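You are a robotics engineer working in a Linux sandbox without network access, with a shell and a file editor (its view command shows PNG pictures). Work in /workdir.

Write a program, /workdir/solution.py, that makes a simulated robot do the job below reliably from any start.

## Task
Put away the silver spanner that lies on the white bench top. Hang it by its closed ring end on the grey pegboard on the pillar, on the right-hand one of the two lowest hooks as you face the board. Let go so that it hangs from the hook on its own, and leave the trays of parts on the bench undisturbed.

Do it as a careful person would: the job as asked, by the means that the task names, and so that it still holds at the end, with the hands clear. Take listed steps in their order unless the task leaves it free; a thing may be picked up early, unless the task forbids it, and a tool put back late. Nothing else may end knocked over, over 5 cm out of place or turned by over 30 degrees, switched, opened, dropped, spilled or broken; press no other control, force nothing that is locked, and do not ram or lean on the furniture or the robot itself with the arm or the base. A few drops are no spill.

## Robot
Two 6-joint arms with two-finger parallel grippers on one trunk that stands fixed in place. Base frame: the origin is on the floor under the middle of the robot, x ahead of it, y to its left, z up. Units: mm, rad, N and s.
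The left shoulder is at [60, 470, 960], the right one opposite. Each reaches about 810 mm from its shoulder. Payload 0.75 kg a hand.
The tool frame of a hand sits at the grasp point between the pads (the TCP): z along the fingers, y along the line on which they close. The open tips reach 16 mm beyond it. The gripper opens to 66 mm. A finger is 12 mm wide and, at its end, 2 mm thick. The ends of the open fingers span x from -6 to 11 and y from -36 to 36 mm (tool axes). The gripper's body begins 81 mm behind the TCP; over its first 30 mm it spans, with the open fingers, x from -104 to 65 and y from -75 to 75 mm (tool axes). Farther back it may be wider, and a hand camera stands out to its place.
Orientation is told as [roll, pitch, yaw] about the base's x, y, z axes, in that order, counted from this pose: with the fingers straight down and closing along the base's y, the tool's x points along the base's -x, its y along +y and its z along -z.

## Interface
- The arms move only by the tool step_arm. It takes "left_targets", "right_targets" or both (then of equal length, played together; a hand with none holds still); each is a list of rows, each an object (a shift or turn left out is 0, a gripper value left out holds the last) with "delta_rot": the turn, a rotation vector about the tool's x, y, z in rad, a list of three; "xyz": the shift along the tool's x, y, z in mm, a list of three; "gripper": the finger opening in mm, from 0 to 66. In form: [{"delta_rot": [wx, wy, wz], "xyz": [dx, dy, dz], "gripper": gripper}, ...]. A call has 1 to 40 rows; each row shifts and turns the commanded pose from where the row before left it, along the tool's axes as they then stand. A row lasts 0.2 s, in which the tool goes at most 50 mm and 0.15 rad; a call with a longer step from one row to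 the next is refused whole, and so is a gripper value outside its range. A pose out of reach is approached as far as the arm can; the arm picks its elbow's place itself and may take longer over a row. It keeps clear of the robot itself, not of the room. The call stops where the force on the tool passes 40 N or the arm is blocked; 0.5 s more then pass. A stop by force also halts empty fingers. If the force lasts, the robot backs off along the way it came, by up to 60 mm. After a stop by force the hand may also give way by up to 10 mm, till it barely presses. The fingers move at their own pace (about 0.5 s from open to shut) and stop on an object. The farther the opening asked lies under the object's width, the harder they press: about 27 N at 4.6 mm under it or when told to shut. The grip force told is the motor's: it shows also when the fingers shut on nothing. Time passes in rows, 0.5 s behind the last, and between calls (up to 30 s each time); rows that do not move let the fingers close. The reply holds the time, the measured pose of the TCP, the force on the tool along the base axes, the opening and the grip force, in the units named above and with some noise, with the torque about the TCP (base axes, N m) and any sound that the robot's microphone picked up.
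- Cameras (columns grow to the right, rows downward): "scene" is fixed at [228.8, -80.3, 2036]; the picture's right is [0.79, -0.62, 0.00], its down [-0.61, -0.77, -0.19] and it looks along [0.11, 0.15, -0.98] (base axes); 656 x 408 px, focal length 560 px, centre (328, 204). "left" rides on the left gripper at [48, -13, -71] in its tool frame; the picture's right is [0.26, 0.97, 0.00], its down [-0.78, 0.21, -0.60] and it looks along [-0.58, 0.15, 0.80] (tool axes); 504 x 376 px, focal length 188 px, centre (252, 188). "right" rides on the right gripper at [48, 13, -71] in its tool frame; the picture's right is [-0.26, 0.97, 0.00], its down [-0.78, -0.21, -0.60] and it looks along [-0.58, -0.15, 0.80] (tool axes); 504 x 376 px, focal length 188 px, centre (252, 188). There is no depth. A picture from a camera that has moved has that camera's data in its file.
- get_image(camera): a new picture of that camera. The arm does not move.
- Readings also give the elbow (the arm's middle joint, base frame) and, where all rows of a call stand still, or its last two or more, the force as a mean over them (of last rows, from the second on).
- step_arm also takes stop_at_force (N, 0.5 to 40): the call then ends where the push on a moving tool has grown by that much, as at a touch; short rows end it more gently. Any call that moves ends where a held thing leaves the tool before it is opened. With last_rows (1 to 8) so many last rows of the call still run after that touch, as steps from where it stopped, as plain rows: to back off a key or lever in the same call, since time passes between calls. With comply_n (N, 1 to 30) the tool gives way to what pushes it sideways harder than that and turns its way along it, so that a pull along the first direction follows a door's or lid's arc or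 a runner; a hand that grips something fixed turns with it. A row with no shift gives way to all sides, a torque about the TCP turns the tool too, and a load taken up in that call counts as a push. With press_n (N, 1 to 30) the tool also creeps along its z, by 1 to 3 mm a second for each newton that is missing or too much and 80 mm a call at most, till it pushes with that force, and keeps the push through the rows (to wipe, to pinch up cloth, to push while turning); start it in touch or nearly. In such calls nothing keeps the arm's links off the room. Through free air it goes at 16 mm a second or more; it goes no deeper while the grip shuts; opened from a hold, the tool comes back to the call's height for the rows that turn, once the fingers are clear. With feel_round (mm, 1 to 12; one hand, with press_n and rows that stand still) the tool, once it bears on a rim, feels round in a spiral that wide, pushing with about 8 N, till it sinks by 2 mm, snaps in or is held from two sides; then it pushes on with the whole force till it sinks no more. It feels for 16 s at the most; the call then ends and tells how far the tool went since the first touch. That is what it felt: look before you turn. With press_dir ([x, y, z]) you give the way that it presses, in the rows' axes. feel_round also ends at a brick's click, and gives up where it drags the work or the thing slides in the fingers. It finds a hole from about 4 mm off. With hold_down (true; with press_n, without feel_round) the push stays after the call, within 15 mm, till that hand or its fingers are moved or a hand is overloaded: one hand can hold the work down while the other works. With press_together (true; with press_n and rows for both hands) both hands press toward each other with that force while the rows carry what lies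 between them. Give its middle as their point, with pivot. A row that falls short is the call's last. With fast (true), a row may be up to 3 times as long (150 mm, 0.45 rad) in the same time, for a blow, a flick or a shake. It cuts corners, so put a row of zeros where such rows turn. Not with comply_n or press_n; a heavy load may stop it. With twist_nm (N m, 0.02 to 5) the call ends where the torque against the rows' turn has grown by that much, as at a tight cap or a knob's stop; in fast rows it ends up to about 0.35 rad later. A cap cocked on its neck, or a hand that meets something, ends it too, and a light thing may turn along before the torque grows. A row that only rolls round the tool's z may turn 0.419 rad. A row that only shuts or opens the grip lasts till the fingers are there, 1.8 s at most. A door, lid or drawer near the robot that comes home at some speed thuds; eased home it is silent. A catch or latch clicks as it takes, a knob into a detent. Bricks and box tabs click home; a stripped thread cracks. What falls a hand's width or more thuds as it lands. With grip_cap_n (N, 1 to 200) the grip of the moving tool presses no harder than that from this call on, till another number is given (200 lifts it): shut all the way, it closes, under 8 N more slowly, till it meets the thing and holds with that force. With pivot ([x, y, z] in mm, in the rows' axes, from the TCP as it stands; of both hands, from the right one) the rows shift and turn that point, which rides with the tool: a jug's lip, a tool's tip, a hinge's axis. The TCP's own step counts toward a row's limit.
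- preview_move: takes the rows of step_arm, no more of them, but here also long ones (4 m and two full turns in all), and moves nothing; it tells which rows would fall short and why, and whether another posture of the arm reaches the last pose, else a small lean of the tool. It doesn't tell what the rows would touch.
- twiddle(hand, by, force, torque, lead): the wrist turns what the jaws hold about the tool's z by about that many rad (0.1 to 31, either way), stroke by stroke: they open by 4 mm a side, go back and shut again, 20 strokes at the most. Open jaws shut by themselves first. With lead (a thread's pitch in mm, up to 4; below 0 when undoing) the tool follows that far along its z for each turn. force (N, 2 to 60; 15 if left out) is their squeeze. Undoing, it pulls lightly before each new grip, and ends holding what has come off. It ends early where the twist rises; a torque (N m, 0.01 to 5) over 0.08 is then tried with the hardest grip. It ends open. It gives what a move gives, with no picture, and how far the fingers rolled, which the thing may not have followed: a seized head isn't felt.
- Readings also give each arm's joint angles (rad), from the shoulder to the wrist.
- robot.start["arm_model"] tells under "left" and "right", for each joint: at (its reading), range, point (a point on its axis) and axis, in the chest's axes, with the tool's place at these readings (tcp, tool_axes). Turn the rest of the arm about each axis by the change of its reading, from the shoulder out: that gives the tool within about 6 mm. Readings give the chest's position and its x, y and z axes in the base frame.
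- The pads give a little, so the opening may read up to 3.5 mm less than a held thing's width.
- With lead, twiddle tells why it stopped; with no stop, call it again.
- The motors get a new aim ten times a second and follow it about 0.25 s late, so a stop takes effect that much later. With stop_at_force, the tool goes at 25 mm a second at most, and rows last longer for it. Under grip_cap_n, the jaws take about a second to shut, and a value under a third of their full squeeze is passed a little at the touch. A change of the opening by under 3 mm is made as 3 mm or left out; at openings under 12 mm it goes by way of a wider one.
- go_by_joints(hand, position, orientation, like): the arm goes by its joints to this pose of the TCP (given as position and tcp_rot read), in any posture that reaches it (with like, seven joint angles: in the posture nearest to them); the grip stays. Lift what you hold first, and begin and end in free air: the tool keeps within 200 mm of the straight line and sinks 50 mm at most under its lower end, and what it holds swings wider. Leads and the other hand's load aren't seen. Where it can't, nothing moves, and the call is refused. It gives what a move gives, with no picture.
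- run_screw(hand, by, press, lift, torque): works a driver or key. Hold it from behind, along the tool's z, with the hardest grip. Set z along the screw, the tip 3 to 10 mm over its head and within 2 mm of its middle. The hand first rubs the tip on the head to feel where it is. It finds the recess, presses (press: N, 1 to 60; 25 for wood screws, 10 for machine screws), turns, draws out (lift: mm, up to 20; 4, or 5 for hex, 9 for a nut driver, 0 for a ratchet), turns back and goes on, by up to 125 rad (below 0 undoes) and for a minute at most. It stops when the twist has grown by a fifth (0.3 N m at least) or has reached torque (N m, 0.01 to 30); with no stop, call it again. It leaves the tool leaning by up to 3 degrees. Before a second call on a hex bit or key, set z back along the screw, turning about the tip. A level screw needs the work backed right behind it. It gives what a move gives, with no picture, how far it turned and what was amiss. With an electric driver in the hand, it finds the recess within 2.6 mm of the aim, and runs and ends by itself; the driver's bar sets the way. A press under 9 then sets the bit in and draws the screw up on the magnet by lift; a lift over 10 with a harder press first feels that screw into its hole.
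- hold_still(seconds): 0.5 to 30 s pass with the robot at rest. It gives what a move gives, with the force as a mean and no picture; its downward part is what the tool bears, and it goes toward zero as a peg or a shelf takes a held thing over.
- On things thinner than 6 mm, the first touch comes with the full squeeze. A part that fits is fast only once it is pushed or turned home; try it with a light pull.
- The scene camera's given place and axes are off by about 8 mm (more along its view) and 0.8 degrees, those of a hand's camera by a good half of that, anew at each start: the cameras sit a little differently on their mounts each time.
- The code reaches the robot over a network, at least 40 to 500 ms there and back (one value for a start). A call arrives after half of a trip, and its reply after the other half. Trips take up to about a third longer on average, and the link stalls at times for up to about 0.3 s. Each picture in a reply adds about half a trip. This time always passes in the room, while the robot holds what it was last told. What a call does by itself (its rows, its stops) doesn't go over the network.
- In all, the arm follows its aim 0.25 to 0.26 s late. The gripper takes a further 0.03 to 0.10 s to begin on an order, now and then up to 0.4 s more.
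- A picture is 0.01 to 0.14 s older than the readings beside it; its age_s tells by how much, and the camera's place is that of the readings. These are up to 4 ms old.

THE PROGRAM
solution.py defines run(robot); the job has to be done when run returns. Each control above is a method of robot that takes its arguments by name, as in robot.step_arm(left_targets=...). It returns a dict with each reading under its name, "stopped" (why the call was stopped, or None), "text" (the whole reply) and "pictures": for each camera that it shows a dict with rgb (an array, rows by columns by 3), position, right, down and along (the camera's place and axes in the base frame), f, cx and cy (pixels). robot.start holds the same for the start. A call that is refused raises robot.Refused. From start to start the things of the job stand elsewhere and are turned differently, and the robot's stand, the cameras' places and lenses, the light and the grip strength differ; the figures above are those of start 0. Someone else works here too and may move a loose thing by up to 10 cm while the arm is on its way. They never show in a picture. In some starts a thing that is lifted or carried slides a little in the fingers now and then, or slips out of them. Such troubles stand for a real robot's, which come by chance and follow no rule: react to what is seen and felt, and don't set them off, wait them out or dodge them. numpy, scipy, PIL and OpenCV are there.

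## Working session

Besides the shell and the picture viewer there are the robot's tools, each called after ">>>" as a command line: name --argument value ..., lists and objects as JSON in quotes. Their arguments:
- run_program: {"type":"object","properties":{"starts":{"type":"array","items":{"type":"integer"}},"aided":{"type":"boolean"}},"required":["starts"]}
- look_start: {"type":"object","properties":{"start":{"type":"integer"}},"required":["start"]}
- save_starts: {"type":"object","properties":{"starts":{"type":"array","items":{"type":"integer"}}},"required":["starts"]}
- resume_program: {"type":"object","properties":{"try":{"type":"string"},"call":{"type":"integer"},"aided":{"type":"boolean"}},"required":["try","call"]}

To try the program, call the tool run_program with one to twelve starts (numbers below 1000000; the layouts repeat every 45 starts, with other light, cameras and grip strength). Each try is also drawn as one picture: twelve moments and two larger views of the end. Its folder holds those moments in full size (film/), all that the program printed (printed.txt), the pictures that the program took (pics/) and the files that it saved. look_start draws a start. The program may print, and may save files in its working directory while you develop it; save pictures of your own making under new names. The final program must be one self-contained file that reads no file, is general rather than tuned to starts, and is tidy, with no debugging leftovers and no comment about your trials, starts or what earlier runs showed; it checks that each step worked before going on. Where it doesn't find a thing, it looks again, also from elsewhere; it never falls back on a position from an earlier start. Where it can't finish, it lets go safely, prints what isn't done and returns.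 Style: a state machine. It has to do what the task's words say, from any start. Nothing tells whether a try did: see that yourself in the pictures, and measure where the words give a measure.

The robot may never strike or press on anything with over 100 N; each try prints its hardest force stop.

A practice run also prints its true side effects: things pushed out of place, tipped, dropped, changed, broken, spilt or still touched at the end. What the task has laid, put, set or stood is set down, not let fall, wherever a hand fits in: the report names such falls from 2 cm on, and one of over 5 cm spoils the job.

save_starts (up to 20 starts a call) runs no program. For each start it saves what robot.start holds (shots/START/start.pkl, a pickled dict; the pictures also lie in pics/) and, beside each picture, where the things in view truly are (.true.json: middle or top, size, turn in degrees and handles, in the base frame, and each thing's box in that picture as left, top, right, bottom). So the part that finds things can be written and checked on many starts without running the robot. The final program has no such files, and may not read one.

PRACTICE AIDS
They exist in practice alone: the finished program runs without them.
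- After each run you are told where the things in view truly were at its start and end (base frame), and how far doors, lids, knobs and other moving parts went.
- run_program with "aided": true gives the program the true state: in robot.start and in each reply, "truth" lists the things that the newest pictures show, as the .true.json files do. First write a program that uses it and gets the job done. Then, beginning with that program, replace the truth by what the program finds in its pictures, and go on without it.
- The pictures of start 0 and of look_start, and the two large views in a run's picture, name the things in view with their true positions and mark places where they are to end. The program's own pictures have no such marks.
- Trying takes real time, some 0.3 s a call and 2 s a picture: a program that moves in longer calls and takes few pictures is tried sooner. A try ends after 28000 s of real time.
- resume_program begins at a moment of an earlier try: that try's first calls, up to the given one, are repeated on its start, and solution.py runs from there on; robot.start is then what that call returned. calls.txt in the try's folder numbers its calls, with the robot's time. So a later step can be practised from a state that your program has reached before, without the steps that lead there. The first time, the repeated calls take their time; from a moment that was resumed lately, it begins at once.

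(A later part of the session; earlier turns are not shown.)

```bash
cd /workdir && cat src/p5_room.py dev/ex4.py dev/devlog.py dev/lib.py dev/mk.sh dev/pics.py
```

```text
# ---------------------------------------------------------------- the room

FAR = 3000.0
BENCH_TOP, TRUNK_TOP = 800.0, 890.0


class Room:
    """Where the board is, how the arms are calibrated by it, and what they must keep clear of."""

    def __init__(self, arms):
        self.arms = arms
        self.sightings = []
        self.corner = None
        self.boxes = self.furniture()

    def furniture(self):
        """Boxes (lowest and highest corner) round the trunk, the mast, the bench and the pillar."""
        boxes = [[[-240, -FAR, 0], [180, FAR, TRUNK_TOP]], [[-175, -45, 0], [-85, 45, FAR]],
                 [[0, -FAR, 0], [FAR, FAR, BENCH_TOP]]]
        if self.corner is None:
            return np.array(boxes + [[[190, -120, 0], [FAR, 380, FAR]]])
        beside_board = [[[-3, -40, -FAR], [FAR, 365, FAR]],     # pillar
                        [[-105, 55, 195], [0, 300, FAR]],       # hooks
                        [[130, -105, 160], [FAR, 0, 320]],      # switches
                        [[275, -FAR, -FAR], [FAR, 0, -180]]]    # trays
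        return np.vstack([boxes, np.add(beside_board, self.corner)])

    def clearance(self, arm, q, other_arm=True):
        middles, radii = arm.balls(q)
        outside = np.maximum(self.boxes[:, 0] - middles[:, None], middles[:, None] - self.boxes[:, 1])
        depth = np.minimum(outside.max(axis=2), 0)
        gaps = [(np.linalg.norm(np.maximum(outside, 0), axis=2) + depth).min(axis=1) - radii]
        for other in self.arms:
            if other_arm and other is not arm:
                others, sizes = other.balls(other.q)
                gaps.append((np.linalg.norm(middles[:, None] - others, axis=2) - sizes).min(axis=1) - radii)
        return float(np.min(gaps))

    def route(self, arm, goal):
        """Joint angles by way of which the arm gets to the goal without coming near anything."""
        def free(a, b, need):
            shares = np.linspace(0, 1, int(np.abs(b - a).max() / 0.06) + 3)[1:]
            return all(self.clearance(arm, a + (b - a) * share) > min(30, need + 150 * share) for share in shares)

        need_here, need_there = (self.clearance(arm, q) - 4 for q in (arm.q, goal))
        middle = (arm.q + goal) / 2
        if free(arm.q, middle, need_here) and free(goal, middle, need_there):
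            return [goal]
        random, firsts, lasts = np.random.default_rng(0), [], []
        for spread in np.linspace(0.1, 0.8, 400):
            via = arm.q + (goal - arm.q) * random.random() + spread * random.normal(size=6)
            if arm.leeway(via) < 0.2 or via[2] < 1.0 or self.clearance(arm, via) < 30:
                continue
            out, back = free(arm.q, via, need_here), free(goal, via, need_there)
            if out and back:
                return [via, goal]
            for first, last in [(via, last) for last in lasts if out] + [(first, via) for first in firsts if back]:
                if free(first, last, 30):
                    return [first, last, goal]
            firsts, lasts = firsts[-5:] + [via] * out, lasts[-5:] + [via] * back
        raise Trouble(f"there is no free way for the {arm.hand} arm")

    def travel(self, arm, goal):
        for _ in range(3):
            for q in self.route(arm, goal):
                arm.swing(q)
                if np.abs(arm.q - q).max() > 0.15:
                    break
            else:
                return
        raise Trouble(f"the {arm.hand} arm does not get to its posture")

    def cost(self, arm, q, other_arm=True):
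        """How awkward a posture is, and how near it comes to anything."""
        return arm.strain(q) + (max(0, 45 - self.clearance(arm, q, other_arm)) / 8) ** 2

    def go_to_best(self, arm, choices):
        """Travel to the best of these (pose, drawback) pairs."""
        found = [(drawback + self.cost(arm, q) + 0.3 * norm(q - arm.q), q) for pose, drawback in choices
                 for q in arm.postures(pose) if self.clearance(arm, q) > 15]
        if not found:
            raise Trouble(f"the {arm.hand} arm cannot get to {choices[0][0].p.round()}")
        self.travel(arm, min(found, key=lambda pair: pair[0])[1])

    def sight_board(self, arm):
        """Look at the board and improve the calibration by it; tells whether it was seen."""
        view = arm.look()
        fit = find_holes(view)
        if fit is None:
            return False
        holes = on_plain_ground(view, *fit)
        shift = np.zeros(3)
        if self.corner is not None:
            shift = np.round((view.camera.p - fit[0].p - self.corner) / PITCH) * [0, PITCH, PITCH]
        view.camera = fit[0].shifted(shift)
        self.sightings.append(Sighting(arm, arm.q, view, holes + shift))
        own = [sighting for sighting in self.sightings if sighting.arm is arm]
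        lowest = hole_range(np.vstack([sighting.holes for sighting in own]))[0]
        for sighting in own:
            sighting.view.camera = sighting.view.camera.shifted(-lowest)
            sighting.holes[:] -= lowest
        self.calibrate()
        return True

    def calibrate(self):
        """Fit the board's place and both arms' joint offsets to all sightings."""
        usual = np.tile([0.7, 0.7, 0.7, 3.0, 1.5, 3.0], 2) * DEG

        def misses(x):
            offsets = dict(zip(self.arms, (x[3:] * usual).reshape(2, 6)))
            gaps = [(arm.chain(q + offsets[arm])[1] @ arm.mount).gap(view.camera.shifted(x[:3]), 180) / 1.5
                    for arm, q, view, _ in self.sightings]
            return np.r_[np.ravel(gaps), x[3:]]

        x = least_squares(misses, np.zeros(15)).x
        self.corner = x[:3]
        for arm, offsets in zip(self.arms, (x[3:] * usual).reshape(2, 6)):
            arm.offsets = offsets
        self.boxes = self.furniture()


Sighting = namedtuple("Sighting", "arm q view holes")


LEFT_GRASP=Pose([-33,0,0],frame(Z,-X)@turn(Y*15*DEG))
def ring_pose(p,pitch):
    # spanner pose with its ring at p, the bore pitched down
    R=turn(Y*pitch*DEG)@frame(X,-Z); return Pose(p-R[:,0]*RING[0],R)
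def grasps(sp):
    for sg,psi,t,rho in itertools.product((1,-1),range(-20,21,5),range(0,41,5),(-3,0,3)):
        R=frame(-Z,turn(Z*psi*DEG)@(sg*sp.R[:,0]))@turn(-Y*t*DEG)@turn(X*rho*DEG)
        yield Pose(sp@np.array([20,0,-4])-R@np.array([4.5+4.5*min(1,t/10),0,16.5]),R),(psi/12)**2+(t/18)**2+(rho/4)**2,(sg,psi,t,rho)
def run(robot):
    try: run2(Spy(robot))
    except Trouble as e: print('TROUBLE',e)
    finally: savelog()
def run2(robot):
    L=Arm(robot,'left'); R=Arm(robot,'right'); room=Room([L,R])
    def board(arm,eye,target,roll):
        TAG[0]='board'
        room.go_to_best(arm,[(arm.looking(np.array(eye)+[0,dy,0],target,Z)@Pose([0,0,0],turn(Z*roll*DEG)),(dy/40)**2) for dy in (-80,-40,0,40,80)])
        ok=room.sight_board(arm); note(ok,room.corner,L.offsets/DEG,R.offsets/DEG,len(room.sightings[-1].holes))
    board(R,[50,-90,1230],np.array([420,130,1230]),0)
    board(R,room.corner+[-270,-110,200],room.corner+[0,75,190],-25)
    board(R,room.corner+[-230,-130,120],room.corner+[0,75,190],25)
    def overlook(target,dist):
        ch=[]
        for t,az in itertools.product(range(0,60,5),(-30,0,30)):
            d=turn(Z*az*DEG)@unit((target-R.shoulder)*[1,1,0])
            ch.append((R.looking(target+dist*(Z*np.cos(t*DEG)-d*np.sin(t*DEG)),target,-d*np.cos(t*DEG)-Z*np.sin(t*DEG)),(t/25)**2+(az/30)**2))
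        room.go_to_best(R,ch); TAG[0]=f'over{dist}'; return R.look()
    overlook(np.array([room.corner[0]+140,room.corner[1]-300,800]),380)
    board(L,room.corner+[-270,250,200],room.corner+[0,75,190],0)
    board(L,room.corner+[-240,180,140],room.corner+[0,75,190],-25)
    board(L,room.corner+[-230,130,290],room.corner+[0,75,190],20)
    root=find_hook([s.view for s in room.sightings],np.vstack([s.holes for s in room.sightings]))
    print('hook',root,room.corner+root-[54,0,14.5]-THINGS['bottom right pegboard hook']['top'],L.offsets/DEG,R.offsets/DEG)
    def spanner():
        s=THINGS['spanner']; return Pose(np.array(s['centre'],float)+room.corner+root-[54,0,14.5]-THINGS['bottom right pegboard hook']['top'],turn(Z*s['yaw']*DEG))
    overlook(spanner().p,210)
    def plan(sp):
        o=[(c+room.cost(R,q2)+R.strain(q)+.1*q[5]**2,g,q2,k) for g,c,k in grasps(sp) for q in R.postures(g) for q2 in (R.trace([g.shifted(Z*60)],q) or [])]
        if not o: raise Trouble('no grasp')
        b=min(o,key=lambda b:b[0]); print('grasp',round(b[0],1),b[3],b[2]); return b[1],b[2]
    for attempt in range(3):
        sp=spanner(); g,q=plan(sp); room.travel(R,q); TAG[0]='pre'; R.look()
        R.grip(44)
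        R.move(g.shifted(Z*20),speed=10,within=2.5); TAG[0]='pre20'; R.look()
        if norm(spanner().p-sp.p)<3:
            for dz in range(8,-20,-3):
                R.move(g.shifted(Z*dz),speed=5,learn=False)
                if R.pose.p[2]-g.p[2]-dz>3.5: break
            R.follow([R.q],learn=False); note('touch at',R.pose.p-g.p)
            TAG[0]='down'; R.look(); R.grip(0); TAG[0]='shut'; R.look()
            print('width',R.width)
            if R.width>8: break
        R.grip(66); R.move(g.shifted(Z*70)); overlook(spanner().p,210)
    else: return
    sp=sp.shifted(Z*(R.pose.p-g.p)[2]); h=R.pose.inverse()@sp; at=(h@np.array([20,0,0]))*[1,0,1]
    Rm=frame(h.R[:,2]*[1,0,1],h.R[:,0]*[1,0,1]); R.load=Pose(at-20*Rm[:,0],Rm)
    R.move(g.shifted(Z*40),speed=8,learn=False); R.move(g.shifted(Z*110)); TAG[0]='up'; R.look()
    best=None
    for x,z,yaw,pit,roll in itertools.product((120,190),(1100,1170),(-20,0,20),(-20,0,20),range(0,360,45)):
        S=Pose([x,0,z],frame(turn(Z*yaw*DEG)@turn(X*pit*DEG)@-Y,-Z)@turn(Z*roll*DEG))
        ro=[(room.cost(R,q,False)+.1*norm(q-R.q)**2,q) for q in R.postures(S@R.load.inverse())]
        lo=[(room.cost(L,q,False)+room.cost(L,p,False)+.1*norm(p-L.q)**2,p) for q in L.postures(S@LEFT_GRASP) for p in L.trace([S@LEFT_GRASP@Pose([0,0,-90])],q) or []]
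        if ro and lo:
            a=min(ro,key=lambda a:a[0]); b=min(lo,key=lambda a:a[0])
            if best is None or a[0]+b[0]<best[0]: best=(a[0]+b[0],a[1],b[1],(x,z,yaw,pit,roll))
    print('meet',best)
    room.travel(L,best[2]); room.travel(R,best[1])
    for back in (90,45,0):
        L.move(R.pose@R.load@LEFT_GRASP@Pose([0,0,-back]),speed=12,within=2); TAG[0]=f'meet{back}'; L.look(); LOG[-1]['S']=((R.pose@R.load).p,(R.pose@R.load).R)
        if back==45: R.look(); L.grip(44)
    L.grip(0); TAG[0]='both'; L.look(); print('lw',L.width)
    L.load=L.pose.inverse()@R.pose@R.load; R.load=None
    R.grip(40); R.move(R.pose@Pose([0,0,-90]),speed=15); TAG[0]='mine'; L.look(); R.look()
    room.go_to_best(R,[(Pose([250,-400,1150],from_rpy([0,0,0])),0)])
    tip=room.corner+root+HOOK[3]; d=unit(HOOK[3]-HOOK[2])
    room.go_to_best(L,[(ring_pose(tip+d*30-X*50,45)@LEFT_GRASP,0)])
    TAG[0]='near'; L.look()
    for off,p in (([-25,0,30],45),([-15,0,20],55),([-25,0,5],20)):
        L.move(ring_pose(tip+off,p)@LEFT_GRASP,speed=12,within=1.5); L.look()
# ---- development only
import pickle, time
np.set_printoptions(linewidth=200,suppress=True,precision=2)
LOG=[]; TEXT=[]; THINGS={}; TAG=['']; CLOCK=[0]
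def note(*a): TEXT.append(f'[{CLOCK[0]:.0f}] '+' '.join(str(np.round(x,2)) if isinstance(x,(float,np.ndarray)) else str(x) for x in a))
def savelog():
    pickle.dump(LOG,open('log.pkl','wb')); open('log.txt','w').write('\n'.join(TEXT)+'\n')
class Spy:
    def __init__(s,robot):
        s._r=robot; s.start=robot.start; s.Refused=robot.Refused; s._t(robot.start)
    def _t(s,r):
        s.last=r
        if 't' in r: CLOCK[0]=r['t']
        for t in r.get('truth',[]) or []: THINGS[t['name']]=t
        return r
    def __getattr__(s,n): return lambda **k: s._t(getattr(s._r,n)(**k))
_follow=Arm.follow
def _f(self,path,learn=True):
    try: _follow(self,path,learn)
    finally:
        g=self.forward(path[-1])
        note('  mv',self.hand[0],len(path),g.p.round(),'err',(self.pose.p-g.p).round(1),(turn_vector(self.pose.R@g.R.T)/DEG).round(1),'q',self.q.round(2),'lag',((self.q-self.aim)*1000).round(),'F',self.force.round(),'w',self.width)
Arm.follow=_f
_look=Arm.look
def _l(self):
    v=_look(self); r=self.robot.last
    sp=[t for t in r.get('truth',[]) or [] if t['name']=='spanner']
    LOG.append(dict(tag=TAG[0],hand=self.hand,pic=r['pictures'][self.hand],q=self.q,offsets=self.offsets,tool=(self.pose.p,self.pose.R),cam=(v.camera.p,v.camera.R),width=self.width,sp=sp[0] if sp else None,load=self.load and (self.load.p,self.load.R),t=CLOCK[0]))
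    note('look',len(LOG)-1,self.hand,TAG[0],*([sp[0]['centre'],sp[0]['yaw'],sp[0].get('tilt')] if sp else []))
    return v
Arm.look=_l
import pickle,json,glob,time,sys
for _f in sorted(glob.glob('/workdir/src/p[0-9]*.py')): exec(compile(open(_f).read(),_f,'exec'))
np.set_printoptions(suppress=True,precision=2,linewidth=200)
def start(s): return pickle.load(open(f'/workdir/shots/{s}/start.pkl','rb'))
def truth(s): return json.load(open(f'/workdir/shots/{s}/pics/000_scene.true.json'))['things']
def log(run): return pickle.load(open(f'/workdir/runs/{run}/log.pkl','rb'))
def draw(view,outlines,centre=None,size=None,zoom=3,camera=None,g=.7,text='',px=()):
    im=(255*(view.rgb[:,:,::-1]/255.)**g).astype(np.uint8)
    if centre is None: centre=view.centre; size=2*view.centre
    size=np.broadcast_to(size,2)
    o=np.array(centre)-size/2
    M=np.array([[zoom,0,-zoom*(o[0]-.5)-.5],[0,zoom,-zoom*(o[1]-.5)-.5]])
    im=cv2.warpAffine(im,M,tuple((size*zoom).astype(int)),flags=cv2.INTER_CUBIC)
    for k,ol in enumerate(outlines):
        pts=(ol[0]+ol[1])/2 if ol.ndim==3 else ol
        for q in (view.pixels(pts,camera)-o)*zoom:
            if np.abs(q).max()<5000: cv2.circle(im,(int(q[0]),int(q[1])),1 if zoom>1.5 or ol.ndim==2 else 0,[(0,0,255),(0,255,255),(255,128,0)][k%3],-1)
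    for q in px:
        q=(q-o)*zoom; cv2.circle(im,(int(q[0]),int(q[1])),3,(0,255,0),1)
    cv2.putText(im,text,(3,14),0,.45,(255,0,255),1)
    return im
def sheet(ims,cols,out='/workdir/v/m.png'):
    H=max(i.shape[0] for i in ims);W=max(i.shape[1] for i in ims)
    ims=[np.pad(i,((0,H-i.shape[0]),(0,W-i.shape[1]),(0,0))) for i in ims]
    while len(ims)%cols: ims.append(np.zeros((H,W,3),np.uint8))
    cv2.imwrite(out,np.vstack([np.hstack(ims[i:i+cols]) for i in range(0,len(ims),cols)]))
#!/bin/bash
cd /workdir; cat src/p[0-5]*.py dev/devlog.py "$@" > solution.py; python3 -c "import ast;ast.parse(open('solution.py').read())"
exec(open('dev/lib.py').read())
run=sys.argv[1]; Lg=log(run); cols=int(sys.argv[2]); zoom=float(sys.argv[3])
idx=[i for a in sys.argv[4:] for i in (range(*map(int,a.split(':'))) if ':' in a else [int(a)])] or range(len(Lg))
sheet([draw(View(Lg[i]['pic']),[],zoom=zoom,g=.8,text=f"{i} {Lg[i]['hand']} {Lg[i]['tag']}") for i in idx if i<len(Lg)],cols)
```

```bash
cd /workdir && cat dev/t2.py dev/t3.py dev/t4.py dev/t5.py dev/t_ring.py dev/lay.py; python3 dev/lay.py; cat runs/010_start11/log.txt | cut -c1-200 | tail -70; python3 dev/pics.py 010_start11 4 0.9
```

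```text
exec(open('dev/lib.py').read())
ims=[]
for run,idx in (('010_start11',(7,8)),('010_start4',(7,8)),('009_start0',(7,))):
  Lg=log(run)
  for i in idx:
    e=Lg[i]; v=View(e['pic'],Pose(*e['cam'])); S=Pose(e['sp']['centre'],turn(Z*e['sp']['yaw']*DEG))
    f,sc=find_spanner(v,Pose(S.p+[0,0,2]),20,1.,False,np.arange(-6,7,2)*DEG+e['sp']['yaw']*DEG,1)[0]
    print(run,i,f.p-S.p,sc)
    u=np.arange(-95,95,.1);w=np.arange(-20,20,.1)
    im=v.flattened(f,u,w)[0][:,:,::-1].copy(); im=cv2.normalize(im,None,0,255,cv2.NORM_MINMAX)
    for p in SPANNER.mean(0): cv2.circle(im,(int((p[0]+95)*10),int((p[1]+20)*10)),2,(0,0,255),-1)
    ims.append(im)
sheet(ims,1)
exec(open('dev/lib.py').read())
ims=[]
def V(e): return View(e['pic'],Pose(*e['cam']))
def show(v,f,**k): return draw(v,[f.pose@spanner_outline(v,f.pose)[0]],zoom=1,**k)
for run in ('010_start11','010_start4','009_start0','010_start16'):
  for i,e in enumerate(log(run)):
    if not e['sp']: continue
    v=V(e); S=Pose(e['sp']['centre'],turn(Z*e['sp']['yaw']*DEG)); t=time.time()
    if e['tag']=='over380':
        mid=v.camera.p+(Pose(*e['tool']).R@unit([-.24,0,.97]))*380; mid[2]=804
        F=find_lying(v,mid,300,2.,4)
    elif e['tag']=='over210': F=find_lying(v,S.p+[10,10,0],120,1.25,2)
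    elif e['tag'] in('pre','pre20','down'): F=[fit_lying(v,F0.pose)]
    else: continue
    F0=F[0]; print(run,i,e['tag'],round(time.time()-t,1))
    for f in F[:4]: d=S.inverse()@f.pose; print('    ',d.p,round(turn_vector(d.R)[2]/DEG,1),np.array(f[1:]))
    ims.append(show(v,F0,text=run+e['tag']))
sheet(ims,4)
exec(open('dev/lib.py').read())
ims=[]
def V(e): return View(e['pic'],Pose(*e['cam']))
def show(v,f,**k): return draw(v,[f.pose@spanner_outline(v,f.pose)[0]],zoom=1.5,centre=(240,188),size=(260,376),g=.5,**k)
Lg=log('010_start11')
for i in (11,12,15):
    e=Lg[i]; v=V(e); T=Pose(*e['tool']); g=T@Pose(*Lg[12]['load'])
    fs=[fit_spanner(v,g@Pose([20,0,0],turn(Y*p*DEG))@Pose([-20+dx,0,0]),3,(2*DEG,15*DEG)) for p in (-15,-7,0,7,15) for dx in (-5,0,5)]
    f=max(fs,key=lambda f:f.score); h=T.inverse()@f.pose; print(i,h@np.array([20,0,0]),h.R[:,0],np.array(f[1:]),'planned',Pose(*Lg[12]['load'])@np.array([20,0,0]),Lg[12]['load'][1][:,0]); ims.append(show(v,f))
for i in (13,14,16,17,18,20,21,22,23):
    e=Lg[i]; v=V(e); T=Pose(*e['tool']); t=time.time()
    f=find_held(v,Pose(*e['S']),30) if 'S' in e else find_held(v,T@h,10,np.array([.4,1,.3]))
    h=T.inverse()@f.pose
    print(i,round(time.time()-t,1),np.array(f[1:]),f.pose@RING,f.pose.p,e['sp']['centre'],h@RING,h.R[:,0],h.R[:,2],round(np.degrees(np.arccos(f.pose.R[2,2])),1),e['sp']['tilt'])
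    ims.append(show(v,f))
sheet(ims,5)
exec(open('dev/lib.py').read())
class Rb: pass
def grasps(sp):
    for sg,psi,t,rho in itertools.product((1,-1),range(-20,21,5),range(0,46,5),(-4,-2,0,2,4)):
        R=frame(-Z,turn(Z*psi*DEG)@(sg*sp.R[:,0]))@turn(-Y*t*DEG)@turn(X*rho*DEG)
        yield Pose(sp@np.array([20,0,-4])-R@np.array([4.5+4.5*min(1,t/10),0,16.5]),R),(psi/12)**2+(t/20)**2+(rho/4)**2,(sg,psi,t,rho)
for s in range(30):
    rb=Rb(); rb.start=start(s); L=Arm(rb,'left'); R=Arm(rb,'right'); room=Room([L,R])
    T={t['name']:t for t in truth(s)}; h=T['bottom right pegboard hook']['top']; sp=T['spanner']
    room.corner=np.array([h[0]+54,h[1]-75,1016.5]); room.boxes=room.furniture()
    S=Pose(sp['centre'],turn(Z*sp['yaw']*DEG)); w=(S@np.array([20,0,0])-R.shoulder)[:2]
    ang=np.degrees(np.arccos(abs(unit(w)@S.R[:2,0])))
    o=[(c+room.cost(R,q2),g,q2,k,q) for g,c,k in grasps(S) for q in R.postures(g) for q2 in (R.trace([g.shifted(Z*40)],q) or [])]
    b=min(o,key=lambda b:b[0]) if o else None
    print(s,round(norm(w)),round(ang),'edge',sp['centre'][0]-h[0]-80,b and (round(b[0],1),b[3],b[4][2].round(2),b[2][2].round(2),round(room.clearance(R,b[2]))), 'L clear',round(room.clearance(L,L.q)))
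exec(open('dev/lib.py').read())
Lg=log('010_start11')
def V(e): return View(e['pic'],Pose(*e['cam']))
def ring(eye,ro,ri,h):
    s=np.sign(eye[2]); c=np.array([RING_X,0,0])
    no,ni,fo,fi=(pieces(arc(RING_X,r,z=z),step=1.5) for r,z in((ro,s*h),(ri,s*h),(ro,-s*h),(ri,-s*h)))
    m=fo.mean(0); k=(((eye-m)*(m-c))[:,:2].sum(1)>0)&(m[:,0]<RING_X+8)
    m=fi.mean(0); up=m+(eye-m)*(2*h/abs(eye[2]-m[0,2])); k2=np.linalg.norm((up-c)[:,:2],axis=1)<ri
    return np.concatenate([no,ni,fo[:,k],fi[:,k2]],axis=1)
ims=[]
S=Pose(*Lg[16]['S'])
for i in (13,14,16,17,18,20,21,22,23):
    e=Lg[i]; v=V(e); tool=Pose(*e['tool'])
    if i>16: g=tool@inhand
    else: g=S
    C=Pose([RING_X,0,0]); eye=g.inverse()@v.camera.p
    def P(x): return g@C@Pose(x[:3],turn(np.r_[x[3:5],0]/20))@C.inverse()
    ol=ring(eye,10.8,7,4.3)
    best=max((np.array([a,b,c,0,0.]) for a in range(-12,13,1) for b in range(-12,13,1) for c in range(-16,17,4)),key=lambda x:v.match(P(x)@ol,1.6).mean())
    for blur in (1.6,.8):
        ol=ring(P(best).inverse()@v.camera.p,10.8,7,4.3)
        best,val=climb(lambda x:v.match(P(x)@ol,blur).mean(),best,np.full(5,.7))
    y,val2=climb(lambda y:v.match(P(y[:5])@ring(P(best).inverse()@v.camera.p,10.8,y[5],y[6]),.8).mean(),np.r_[best,7,4.3],np.full(7,.3))
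    f=P(y[:5]); h=tool.inverse()@f
    print(i,round(val,2),round(val2,2),y[5:],'ring',f@C.p,'mid',f.p,e['sp']['centre'],'in tool',h@C.p,'axis',h.R[:,0],h.R[:,2],'tilt',np.degrees(np.arccos(f.R[2,2])),e['sp']['tilt'])
    if i==16: inhand=h
    ims.append(draw(v,[f@ring(f.inverse()@v.camera.p,10.8,y[5],y[6]),f@SPANNER_SHAFT],centre=v.pixels(f@C.p)+[0,10],size=130,zoom=4,g=.6))
print(S@C.p,S.p,np.degrees(np.arccos(S.R[2,2])))
sheet(ims,3)
exec(open('dev/lib.py').read())
class Rb: pass
rb=Rb(); rb.start=start(0); A=Arm(rb,'left'); print(A.low,A.high,A.reach,A.fore,A.upper,A.shoulder,A.side)
A=Arm(rb,'right'); print(A.low,A.high,A.side)
print([k for k in rb.start])
print(rb.start['text'][:1500])
for s in range(30):
    T={t['name']:t for t in truth(s)}
    h=[t for n,t in T.items() if 'hook' in n]
    sp=T.get('spanner'); st=start(s)
    print(s,h[0]['top'] if h else None,sp and (sp['centre'],sp['yaw']),np.round(st['left_position']),np.round(st['right_position']),np.round(st['pictures']['scene']['position']))
[-3.05 -1.82  0.03 -3.05 -1.83 -3.05] [3.05 1.22 3.11 3.05 2.2  3.05] 199.80850832734828 300.0377809543325 [ 59.53   0.   299.96] [ 60.  469.9 960.1] -1.0
[-3.05 -1.82  0.03 -3.05 -1.83 -3.05] [3.05 1.22 3.11 3.05 2.2  3.05] 1.0
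['stopped', 'text', 't', 'left_position', 'left_tcp_rot', 'left_ft_force', 'left_ft_torque', 'left_gripper_width', 'left_grip_force', 'left_joint angles', 'left_elbow', 'right_position', 'right_tcp_rot', 'right_ft_force', 'right_ft_torque', 'right_gripper_width', 'right_grip_force', 'right_joint angles', 'right_elbow', 'chest position', 'chest axes', 'pictures', 'arm_model']
t: 0.0
left_position: [300.2, 470.2, 1157.6]
left_tcp_rot: [-0.002, 0.009, -0.002]
left_ft_force: [0.6, 0.4, -0.1]
left_ft_torque: [0.05, 0.08, -0.01]
left_gripper_width: 66.1
left_grip_force: 0.1
left_joint angles: [-0.002, -0.337, 0.0, 1.587, 0.002, 1.901, -0.003]
left_elbow: [17.1, 470.0, 1262.9]
right_position: [300.3, -469.9, 1158.4]
right_tcp_rot: [0.002, 0.005, 0.003]
right_ft_force: [-0.3, 0.5, 0.5]
right_ft_torque: [0.02, 0.01, -0.03]
right_gripper_width: 66.1
right_grip_force: 0.0
right_joint angles: [-0.002, -0.337, 0.0, 1.585, 0.003, 1.901, -0.003]
right_elbow: [16.9, -470.2, 1262.9]
chest position: [-0.0, -0.1, 960.1]
chest axes: [[1.0, 0.0, 0.0], [0.0, 1.0, 0.0], [0.0, 0.0, 1.0]]
0 [429.0, 141.0, 1227.0] ([593.0, -192.0, 804.0], -20.0) [ 300.  470. 1158.] [ 300. -470. 1158.] [ 229.  -80. 2036.]
1 [429.0, 91.0, 1227.0] ([579.0, -403.0, 804.0], -152.0) [ 300.  470. 1158.] [ 300. -470. 1158.] [  30. -109. 2121.]
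2 [379.0, 191.0, 1227.0] ([535.0, -173.0, 804.0], 85.0) [ 300.  470. 1158.] [ 300. -470. 1158.] [  56.   27. 2013.]
3 [429.0, 141.0, 1227.0] ([651.0, -341.0, 804.0], 57.0) [ 300.  470. 1158.] [ 301. -470. 1158.] [   4. -163. 2083.]
4 [429.0, 141.0, 1227.0] ([586.0, -263.0, 804.0], 151.0) [ 300.  470. 1158.] [ 300. -470. 1158.] [  22. -130. 2020.]
5 [379.0, 141.0, 1227.0] ([655.0, -222.0, 804.0], 85.0) [ 300.  470. 1158.] [ 301. -470. 1158.] [ 117.  -41. 2075.]
6 [429.0, 41.0, 1227.0] ([627.0, -312.0, 804.0], 152.0) [ 301.  471. 1158.] [ 301. -470. 1158.] [ 193. -191. 2094.]
7 [429.0, 91.0, 1227.0] ([612.0, -288.0, 804.0], 152.0) [ 301.  470. 1158.] [ 300. -470. 1159.] [ 333. -228. 2086.]
8 [429.0, 41.0, 1227.0] ([614.0, -308.0, 804.0], 116.0) [ 301.  470. 1158.] [ 301. -470. 1159.] [ 424. -224. 2114.]
9 [429.0, 141.0, 1227.0] ([602.0, -368.0, 804.0], -113.0) [ 300.  470. 1158.] [ 300. -470. 1158.] [ 517. -119. 2161.]
10 [379.0, 91.0, 1227.0] ([624.0, -246.0, 804.0], -73.0) [ 300.  470. 1158.] [ 300. -470. 1158.] [ 224.  -25. 2108.]
11 [379.0, 141.0, 1227.0] ([517.0, -197.0, 804.0], 1.0) [ 300.  470. 1158.] [ 301. -470. 1159.] [ -46.  -80. 1956.]
12 [429.0, 141.0, 1227.0] ([671.0, -333.0, 804.0], 155.0) [ 300.  470. 1158.] [ 300. -470. 1159.] [ 538. -104. 2147.]
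13 [479.0, 91.0, 1227.0] ([689.0, -262.0, 804.0], 89.0) [ 300.  470. 1158.] [ 301. -470. 1158.] [ 422. -105. 2104.]
14 [429.0, 91.0, 1227.0] ([645.0, -151.0, 804.0], -48.0) [ 300.  470. 1158.] [ 300. -470. 1158.] [ 501. -269. 2013.]
15 [379.0, 141.0, 1227.0] ([597.0, -174.0, 804.0], 74.0) [ 300.  470. 1158.] [ 300. -471. 1158.] [  48. -102. 2018.]
16 [229.0, 141.0, 1227.0] ([431.0, -112.0, 804.0], 79.0) [ 286.  552. 1158.] [ 301. -470. 1158.] [ -29. -120. 2054.]
17 [379.0, 91.0, 1227.0] ([605.0, -365.0, 804.0], 148.0) [ 300.  470. 1158.] [ 300. -470. 1158.] [ 238. -106. 2166.]
18 [379.0, 191.0, 1227.0] ([584.0, -78.0, 804.0], 142.0) [ 300.  470. 1158.] [ 300. -470. 1158.] [ 283.   32. 2028.]
19 [379.0, 141.0, 1227.0] ([575.0, -91.0, 804.0], 78.0) [ 300.  470. 1158.] [ 301. -470. 1158.] [-174.  -20. 2284.]
20 [429.0, 141.0, 1227.0] ([640.0, -242.0, 804.0], 134.0) [ 300.  470. 1158.] [ 300. -470. 1158.] [ 232.  114. 2083.]
21 [429.0, 141.0, 1227.0] ([533.0, -288.0, 804.0], 99.0) [ 300.  470. 1158.] [ 300. -470. 1158.] [ 440.   -2. 2096.]
22 [379.0, 91.0, 1227.0] ([626.0, -337.0, 804.0], 133.0) [ 300.  470. 1158.] [ 301. -470. 1158.] [  69.  -72. 2129.]
23 [429.0, 91.0, 1227.0] ([597.0, -410.0, 804.0], 138.0) [ 301.  470. 1158.] [ 300. -470. 1159.] [ -38. -120. 2108.]
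24 [429.0, 141.0, 1227.0] ([656.0, -267.0, 804.0], -22.0) [ 300.  470. 1158.] [ 301. -470. 1158.] [ 180.  205. 2063.]
25 [379.0, 91.0, 1227.0] ([545.0, -363.0, 804.0], -45.0) [ 300.  470. 1158.] [ 300. -470. 1158.] [  65.   28. 2135.]
26 [429.0, 91.0, 1227.0] ([658.0, -257.0, 804.0], 96.0) [ 300.  470. 1158.] [ 301. -470. 1159.] [  82.  -28. 2068.]
27 [429.0, 141.0, 1227.0] ([661.0, -307.0, 804.0], 67.0) [ 300.  470. 1158.] [ 300. -470. 1158.] [ 281. -351. 2083.]
28 [429.0, 141.0, 1227.0] ([706.0, -290.0, 804.0], 91.0) [ 301.  470. 1158.] [ 300. -470. 1158.] [ 257.  214. 2114.]
29 [429.0, 141.0, 1227.0] ([691.0, -314.0, 804.0], 68.0) [ 300.  470. 1158.] [ 301. -470. 1158.] [  -2.  -52. 2078.]
[8]   mv r 33 [ 114. -321. 1488.] err [  1.3 -11.2   1.7] [ 1.3  0.3 -0.2] q [ 2.1  -0.38  1.51 -2.46  1.93 -0.98] lag [ 12.  22.  11. -10.   8.  -5.] F [ 0.  1. -8.] w 65.9
[12]   mv r 19 [ 112.  -38. 1205.] err [ 0.3  3.  -9. ] [-1.1 -0.   0.2] q [ 1.9   0.05  1.89 -1.87  1.46 -1.18] lag [ 5.  7.  1. -9.  6.  1.] F [-1. -0.  4.] w 65.9
[12] look 0 right board [517.0, -197.0, 804.0] 1.0 1
[12] True [ 426.5    62.01 1015.55] [-0. -0.  0. -0. -0. -0.] [-0.16 -0.13 -0.13  0.66  0.85  1.53] 120
[15]   mv r 7 [ 215.    8. 1189.] err [ 0.5 -1.9  1.8] [ 0.6  0.5 -0. ] q [ 1.59  0.09  1.85 -2.02  1.11 -1.5 ] lag [ 5. -0. 16. -4.  5.  8.] F [ -2. -14.  -2.] w 65.9
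[15] look 1 right board [517.0, -197.0, 804.0] 1.0 1
[15] True [ 429.01   62.23 1016.75] [-0.  0. -0. -0.  0.  0.] [-0.34 -0.42 -0.04  0.68  0.62  1.38] 144
[19]   mv r 13 [ 253.   -2. 1131.] err [ 2.3  0.9 -1.2] [-0.2  0.1 -0.3] q [ 1.4   0.25  2.05 -2.54  1.33 -0.1 ] lag [ 2.  5. -4. -2.  2. -6.] F [-0.  2.  7.] w 65.9
[19] look 2 right board [517.0, -197.0, 804.0] 1.0 1
[19] True [ 428.63   61.44 1014.62] [ 0.  0.  0. -0. -0. -0.] [-0.19 -0.49  0.4   0.57  0.9   1.69] 86
[28]   mv r 39 [ 479. -294. 1082.] err [2.5 2.2 0.8] [ 0.  -0.3 -0.3] q [ 0.4   0.22  1.23 -0.01  1.48 -0.05] lag [  5.  32.   1. -11.   1.   2.] F [16.  7.  5.] w 65.9
[28] look 3 right over380 [517.0, -197.0, 804.0] 1.0 1
[30]   mv l 7 [ 261.  495. 1029.] err [-2.6  1.3  4.4] [ 0.  -1.7 -0.5] q [ 0.12 -0.57  2.2  -0.26  1.49 -0.26] lag [-5.  7. -2.  2.  1. -3.] F [11. -3.  8.] w 65.9
[38]   mv l 39 [ 215.  259. 1183.] err [-1.7 -0.9  0.5] [-0.1 -0.5 -0.2] q [ 1.66 -0.86  2.64 -1.92  1.16 -1.24] lag [ 3. 13.  1. -8.  9.  2.] F [-6. -9.  4.] w 65.9
[38] look 4 left board [517.0, -197.0, 804.0] 1.0 1
[38] True [ 432.19   63.39 1014.57] [ 0.64  1.01 -0.06 -0.72 -1.58 -3.29] [-0.72 -0.23  0.04  0.31  0.45  1.84] 96
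[42]   mv l 10 [ 261.  199. 1140.] err [ 2.1 -0.1 -0.1] [0.3 0.1 0.4] q [ 1.38 -0.26  2.58 -2.27  1.53 -0.15] lag [  0.  -6.   9.  -6. -10. -11.] F [-3. 11.  3.] w 65.9
[42] look 5 left board [517.0, -197.0, 804.0] 1.0 1
[42] True [ 432.12   64.76 1013.92] [ 1.25  0.71 -0.06 -0.3  -1.1  -3.93] [-0.72  0.02 -0.16  0.3   0.45  1.86] 81
[45]   mv l 11 [ 267.  220. 1257.] err [-2.4 -2.3 -3.7] [ 0.5  0.  -0.4] q [ 1.52 -0.43  2.07 -1.68  1.47 -1.35] lag [ 10.  17.  18. -10.  11.   4.] F [-1. -0. -8.] w 65.9
[47]   mv l 7 [ 257.  168. 1247.] err [-2.4 -2.5 -0.1] [ 0.  -0.1 -0.3] q [ 1.54 -0.35  1.86 -1.39  1.35 -1.94] lag [ 12.  -0.  15. -12.  15.   6.] F [ -2.  12. -10.] w 65.9
[47] look 6 left board [517.0, -197.0, 804.0] 1.0 1
[47] True [ 432.71   64.65 1014.4 ] [ 1.    0.68 -0.01 -0.46 -1.06 -3.62] [-0.8  -0.04 -0.18  0.27  0.36  1.84] 107
[50]   mv r 8 [ 505. -221.  932.] err [-0.2 -0.6  4.9] [ 0.4 -0.3 -0. ] q [ 0.52  0.49  1.29  0.    1.25 -0.06] lag [ 1. -3. -7. -7.  6.  7.] F [3. 0. 6.] w 65.9
[50] look 7 right over210 [517.0, -197.0, 804.0] 1.0 1
[53]   mv r 8 [ 543. -198.  876.] err [ 0.4  0.1 -3.8] [-0.1  0.2 -0.1] q [ 0.56  0.69  1.17 -0.1   1.13  0.53] lag [ 0.  5. -2. -3.  5.  4.] F [-8. -6.  3.] w 65.9
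[53] look 8 right pre [517.0, -197.0, 804.0] 1.0 1
[56]   mv r 7 [ 543. -198.  836.] err [ 0.6 -0.5  2.1] [ 0.1 -0.4  0. ] q [ 0.56  0.73  1.22 -0.11  1.03  0.54] lag [  1.  -1.  -3. -10.  -0.   4.] F [-4. -2.  5.] w 44.0
[56] look 9 right pre20 [517.0, -197.0, 804.0] 1.0 1
[58]   mv r 6 [ 543. -198.  824.] err [-1.1 -1.5  0.3] [-0.4  0.5  0. ] q [ 0.56  0.75  1.23 -0.11  1.02  0.54] lag [ 0. -0. -6. -7. 13.  2.] F [-6. -4.  5.] w 44.0
[60]   mv r 3 [ 543. -198.  821.] err [-1.5 -1.5 -1.3] [-0.5  0.6  0.1] q [ 0.56  0.76  1.23 -0.11  1.02  0.54] lag [-0.  3. -6. -7. 13.  1.] F [-9. -5.  4.] w 44.0
[61]   mv r 3 [ 543. -198.  818.] err [-1.4 -1.5  0.9] [-0.5  0.7 -0. ] q [ 0.56  0.76  1.23 -0.11  1.02  0.54] lag [ -0.   4. -10.  -7.  20.   2.] F [-12.  -8.   4.] w 43.8
[62]   mv r 3 [ 543. -198.  815.] err [ 0.2 -0.3  3.8] [-0.1  0.2  0. ] q [ 0.56  0.76  1.23 -0.11  1.01  0.54] lag [ -1.  -4. -12.  -5.  16.   0.] F [-4. -3. 10.] w 43.7
[63]   mv r 1 [ 543. -198.  818.] err [-0.1 -0.1  0.1] [-0.  0. -0.] q [ 0.56  0.76  1.23 -0.11  1.01  0.54] lag [ 0. -1. -2. -5. -0.  4.] F [-5. -3.  5.] w 43.8
[63] touch at [ 0.13 -0.44  2.88]
[63] look 10 right down [517.0, -197.0, 804.0] 1.0 1
[65] look 11 right shut [517.0, -194.0, 804.0] 3.0 1
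[67]   mv r 8 [ 543. -198.  856.] err [ -2.3  -1.1 -10.2] [-0.8  1.4 -0. ] q [ 0.56  0.73  1.19 -0.1   1.1   0.53] lag [ 2. 53. -9. -6. 14.  7.] F [-0. -0. -9.] w 13.3
[69]   mv r 6 [ 543. -198.  926.] err [ -2.7  -1.5 -10.8] [-0.9  1.2  0.1] q [ 0.56  0.66  1.08 -0.1   1.27  0.51] lag [ 3. 45.  8. -9.  3.  7.] F [  1.   0. -10.] w 13.3
[69] look 12 right up [514.0, -195.0, 900.0] 3.0 1
[73]   mv l 14 [  93.   74. 1209.] err [-0.8 -2.5 -1.2] [ 0.1  0.3 -0.1] q [ 1.72 -0.49  2.14 -1.55  0.53 -1.47] lag [ 6. 27. -4. -8. 13. -2.] F [ -3. -14.   6.] w 65.9
[80]   mv r 29 [ 121.   -4. 1141.] err [-0.2 -1.2  3.8] [ 0.3 -1.3 -0. ] q [ 1.15 -0.03  2.14  2.19  1.03  0.73] lag [ -2.  35.  -5. -23.  -5.  -0.] F [ 8. 13. -4.] w 13.1
[81]   mv l 3 [  92.   72. 1212.] err [2.4 1.  0.2] [-0.1 -0.3  0.6] q [ 1.72 -0.49  2.13 -1.54  0.55 -1.51] lag [  4.  26.  16. -21.   1.  13.] F [ 0. -6. -3.] w 65.9
[82]   mv l 2 [  92.   72. 1212.] err [-2.3  0.3 -0.7] [ 0.3  0.1 -0.3] q [ 1.73 -0.49  2.13 -1.52  0.54 -1.53] lag [11. 25. 15. -6. 15. -1.] F [-2.  0. -8.] w 65.9
[83]   mv l 2 [  92.   72. 1212.] err [-2.6 -0.1  1.5] [-0.2  0.  -0.7] q [ 1.73 -0.49  2.13 -1.53  0.53 -1.52] lag [ 9. 23. 14. -2.  6. -3.] F [ 1. -1. -7.] w 65.9
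[84]   mv l 2 [  92.   72. 1212.] err [0.8 0.1 3.1] [-0.6 -0.1  0.1] q [ 1.72 -0.49  2.13 -1.55  0.54 -1.5 ] lag [  7.   1.  11. -18.   0.  10.] F [ 0.  8. -3.] w 65.9
[84] look 13 left meet90 [114.0, 4.0, 1174.0] 98.0 100
[87]   mv l 7 [ 107.   30. 1209.] err [-0.3  1.   1.4] [-0.1 -0.5  0.3] q [ 1.64 -0.35  2.03 -1.63  0.47 -1.42] lag [13. -1. 15. -5. 19. -7.] F [-2. 13. -6.] w 65.9
[87] look 14 left meet45 [113.0, 4.0, 1174.0] 98.0 100
[87] look 15 right meet45 [113.0, 4.0, 1174.0] 98.0 100
[90]   mv l 7 [ 122.  -14. 1205.] err [-0.5 -0.9 -0.1] [ 0.2  0.1 -0.1] q [ 1.57 -0.21  1.91 -1.69  0.38 -1.36] lag [ 14.   2.  10.  15.  17. -25.] F [-3. 14. -5.] w 44.0
[90] look 16 left meet0 [113.0, 4.0, 1174.0] 98.0 100
[92] look 17 left both [116.0, 4.0, 1175.0] 102.0 99
[96]   mv r 11 [ 151.  -90. 1130.] err [-0.1 -0.6  2.9] [ 0.3 -0.7 -0.2] q [ 0.91 -0.19  2.36  2.05  1.23  0.78] lag [  4.  27.  -8.  -9. -10.  -4.] F [ 6. 13. -3.] w 40.2
[96] look 18 left mine [119.0, 4.0, 1175.0] 102.0 99
[96] look 19 right mine [119.0, 4.0, 1175.0] 102.0 99
[103]   mv r 28 [ 250. -400. 1150.] err [-4.7  0.7  2.7] [ 0.3 -0.   0.3] q [ 0.37 -0.48  1.72  0.    1.9   0.32] lag [10. 15.  4. -3.  0.  8.] F [ 2. -0. -8.] w 40.2
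[107]   mv l 18 [ 246.  140. 1238.] err [1.5 1.2 0.3] [-0.5 -0.4  0.4] q [ 1.51 -0.08  1.39 -1.05  1.68 -1.73] lag [11. -2. 17. -7.  0.  5.] F [ -1.  15. -14.] w 6.7
[107] look 20 left near [217.0, 144.0, 1218.0] -178.0 123
[109]   mv l 6 [ 285.  140. 1242.] err [ 0.  -1.7  0.1] [-0.5 -0.3 -0.3] q [ 1.4  -0.06  1.35 -1.02  1.58 -1.81] lag [12. -2. 20. -9.  7. 13.] F [ -4.  12. -10.] w 6.7
[110]   mv l 2 [ 285.  140. 1242.] err [ 0.6 -0.1  1.2] [0.3 0.1 0. ] q [ 1.39 -0.06  1.34 -1.02  1.6  -1.83] lag [11.  2. 10. -8.  2.  2.] F [ -1.  12. -11.] w 6.7
[110] look 21 left near [255.0, 144.0, 1224.0] -180.0 124
[113]   mv l 8 [ 290.  140. 1238.] err [ 0.3 -1.1 -0.5] [ 0.4 -0.1  0.2] q [ 1.32 -0.01  1.21 -0.84  1.66 -1.93] lag [ 14.   6.   3. -13.   9.   1.] F [ -3.  13. -14.] w 6.7
[113] look 22 left near [256.0, 143.0, 1224.0] -179.0 133
[118]   mv l 24 [ 301.  140. 1207.] err [1.3 0.3 2.4] [-1.1 -0.6  0. ] q [ 1.42 -0.09  1.78 -1.5   1.45 -1.37] lag [ 4.  5. -4.  0.  6. -1.] F [ 1. -3.  5.] w 6.7
[120]   mv l 2 [ 301.  140. 1207.] err [ 0.6  0.8 -2.9] [0.2 0.5 0.1] q [ 1.42 -0.09  1.79 -1.48  1.45 -1.39] lag [ 2.  4.  1. -9.  3.  6.] F [2. 0. 3.] w 6.7
[121]   mv l 2 [ 301.  140. 1207.] err [-0.5  0.  -1.5] [ 0.6  0.  -0.1] q [ 1.43 -0.09  1.79 -1.49  1.45 -1.39] lag [ 3.  5.  7.  1.  4. -1.] F [ 1. 11. -4.] w 6.7
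[122]   mv l 2 [ 301.  140. 1207.] err [-0.7 -0.2 -0.8] [ 0.2 -0.1 -0.2] q [ 1.43 -0.09  1.79 -1.49  1.45 -1.39] lag [ 5.  4. 12. -1.  3.  1.] F [-1.  6. -4.] w 6.7
[122] look 23 left near [282.0, 144.0, 1176.0] 180.0 99
```

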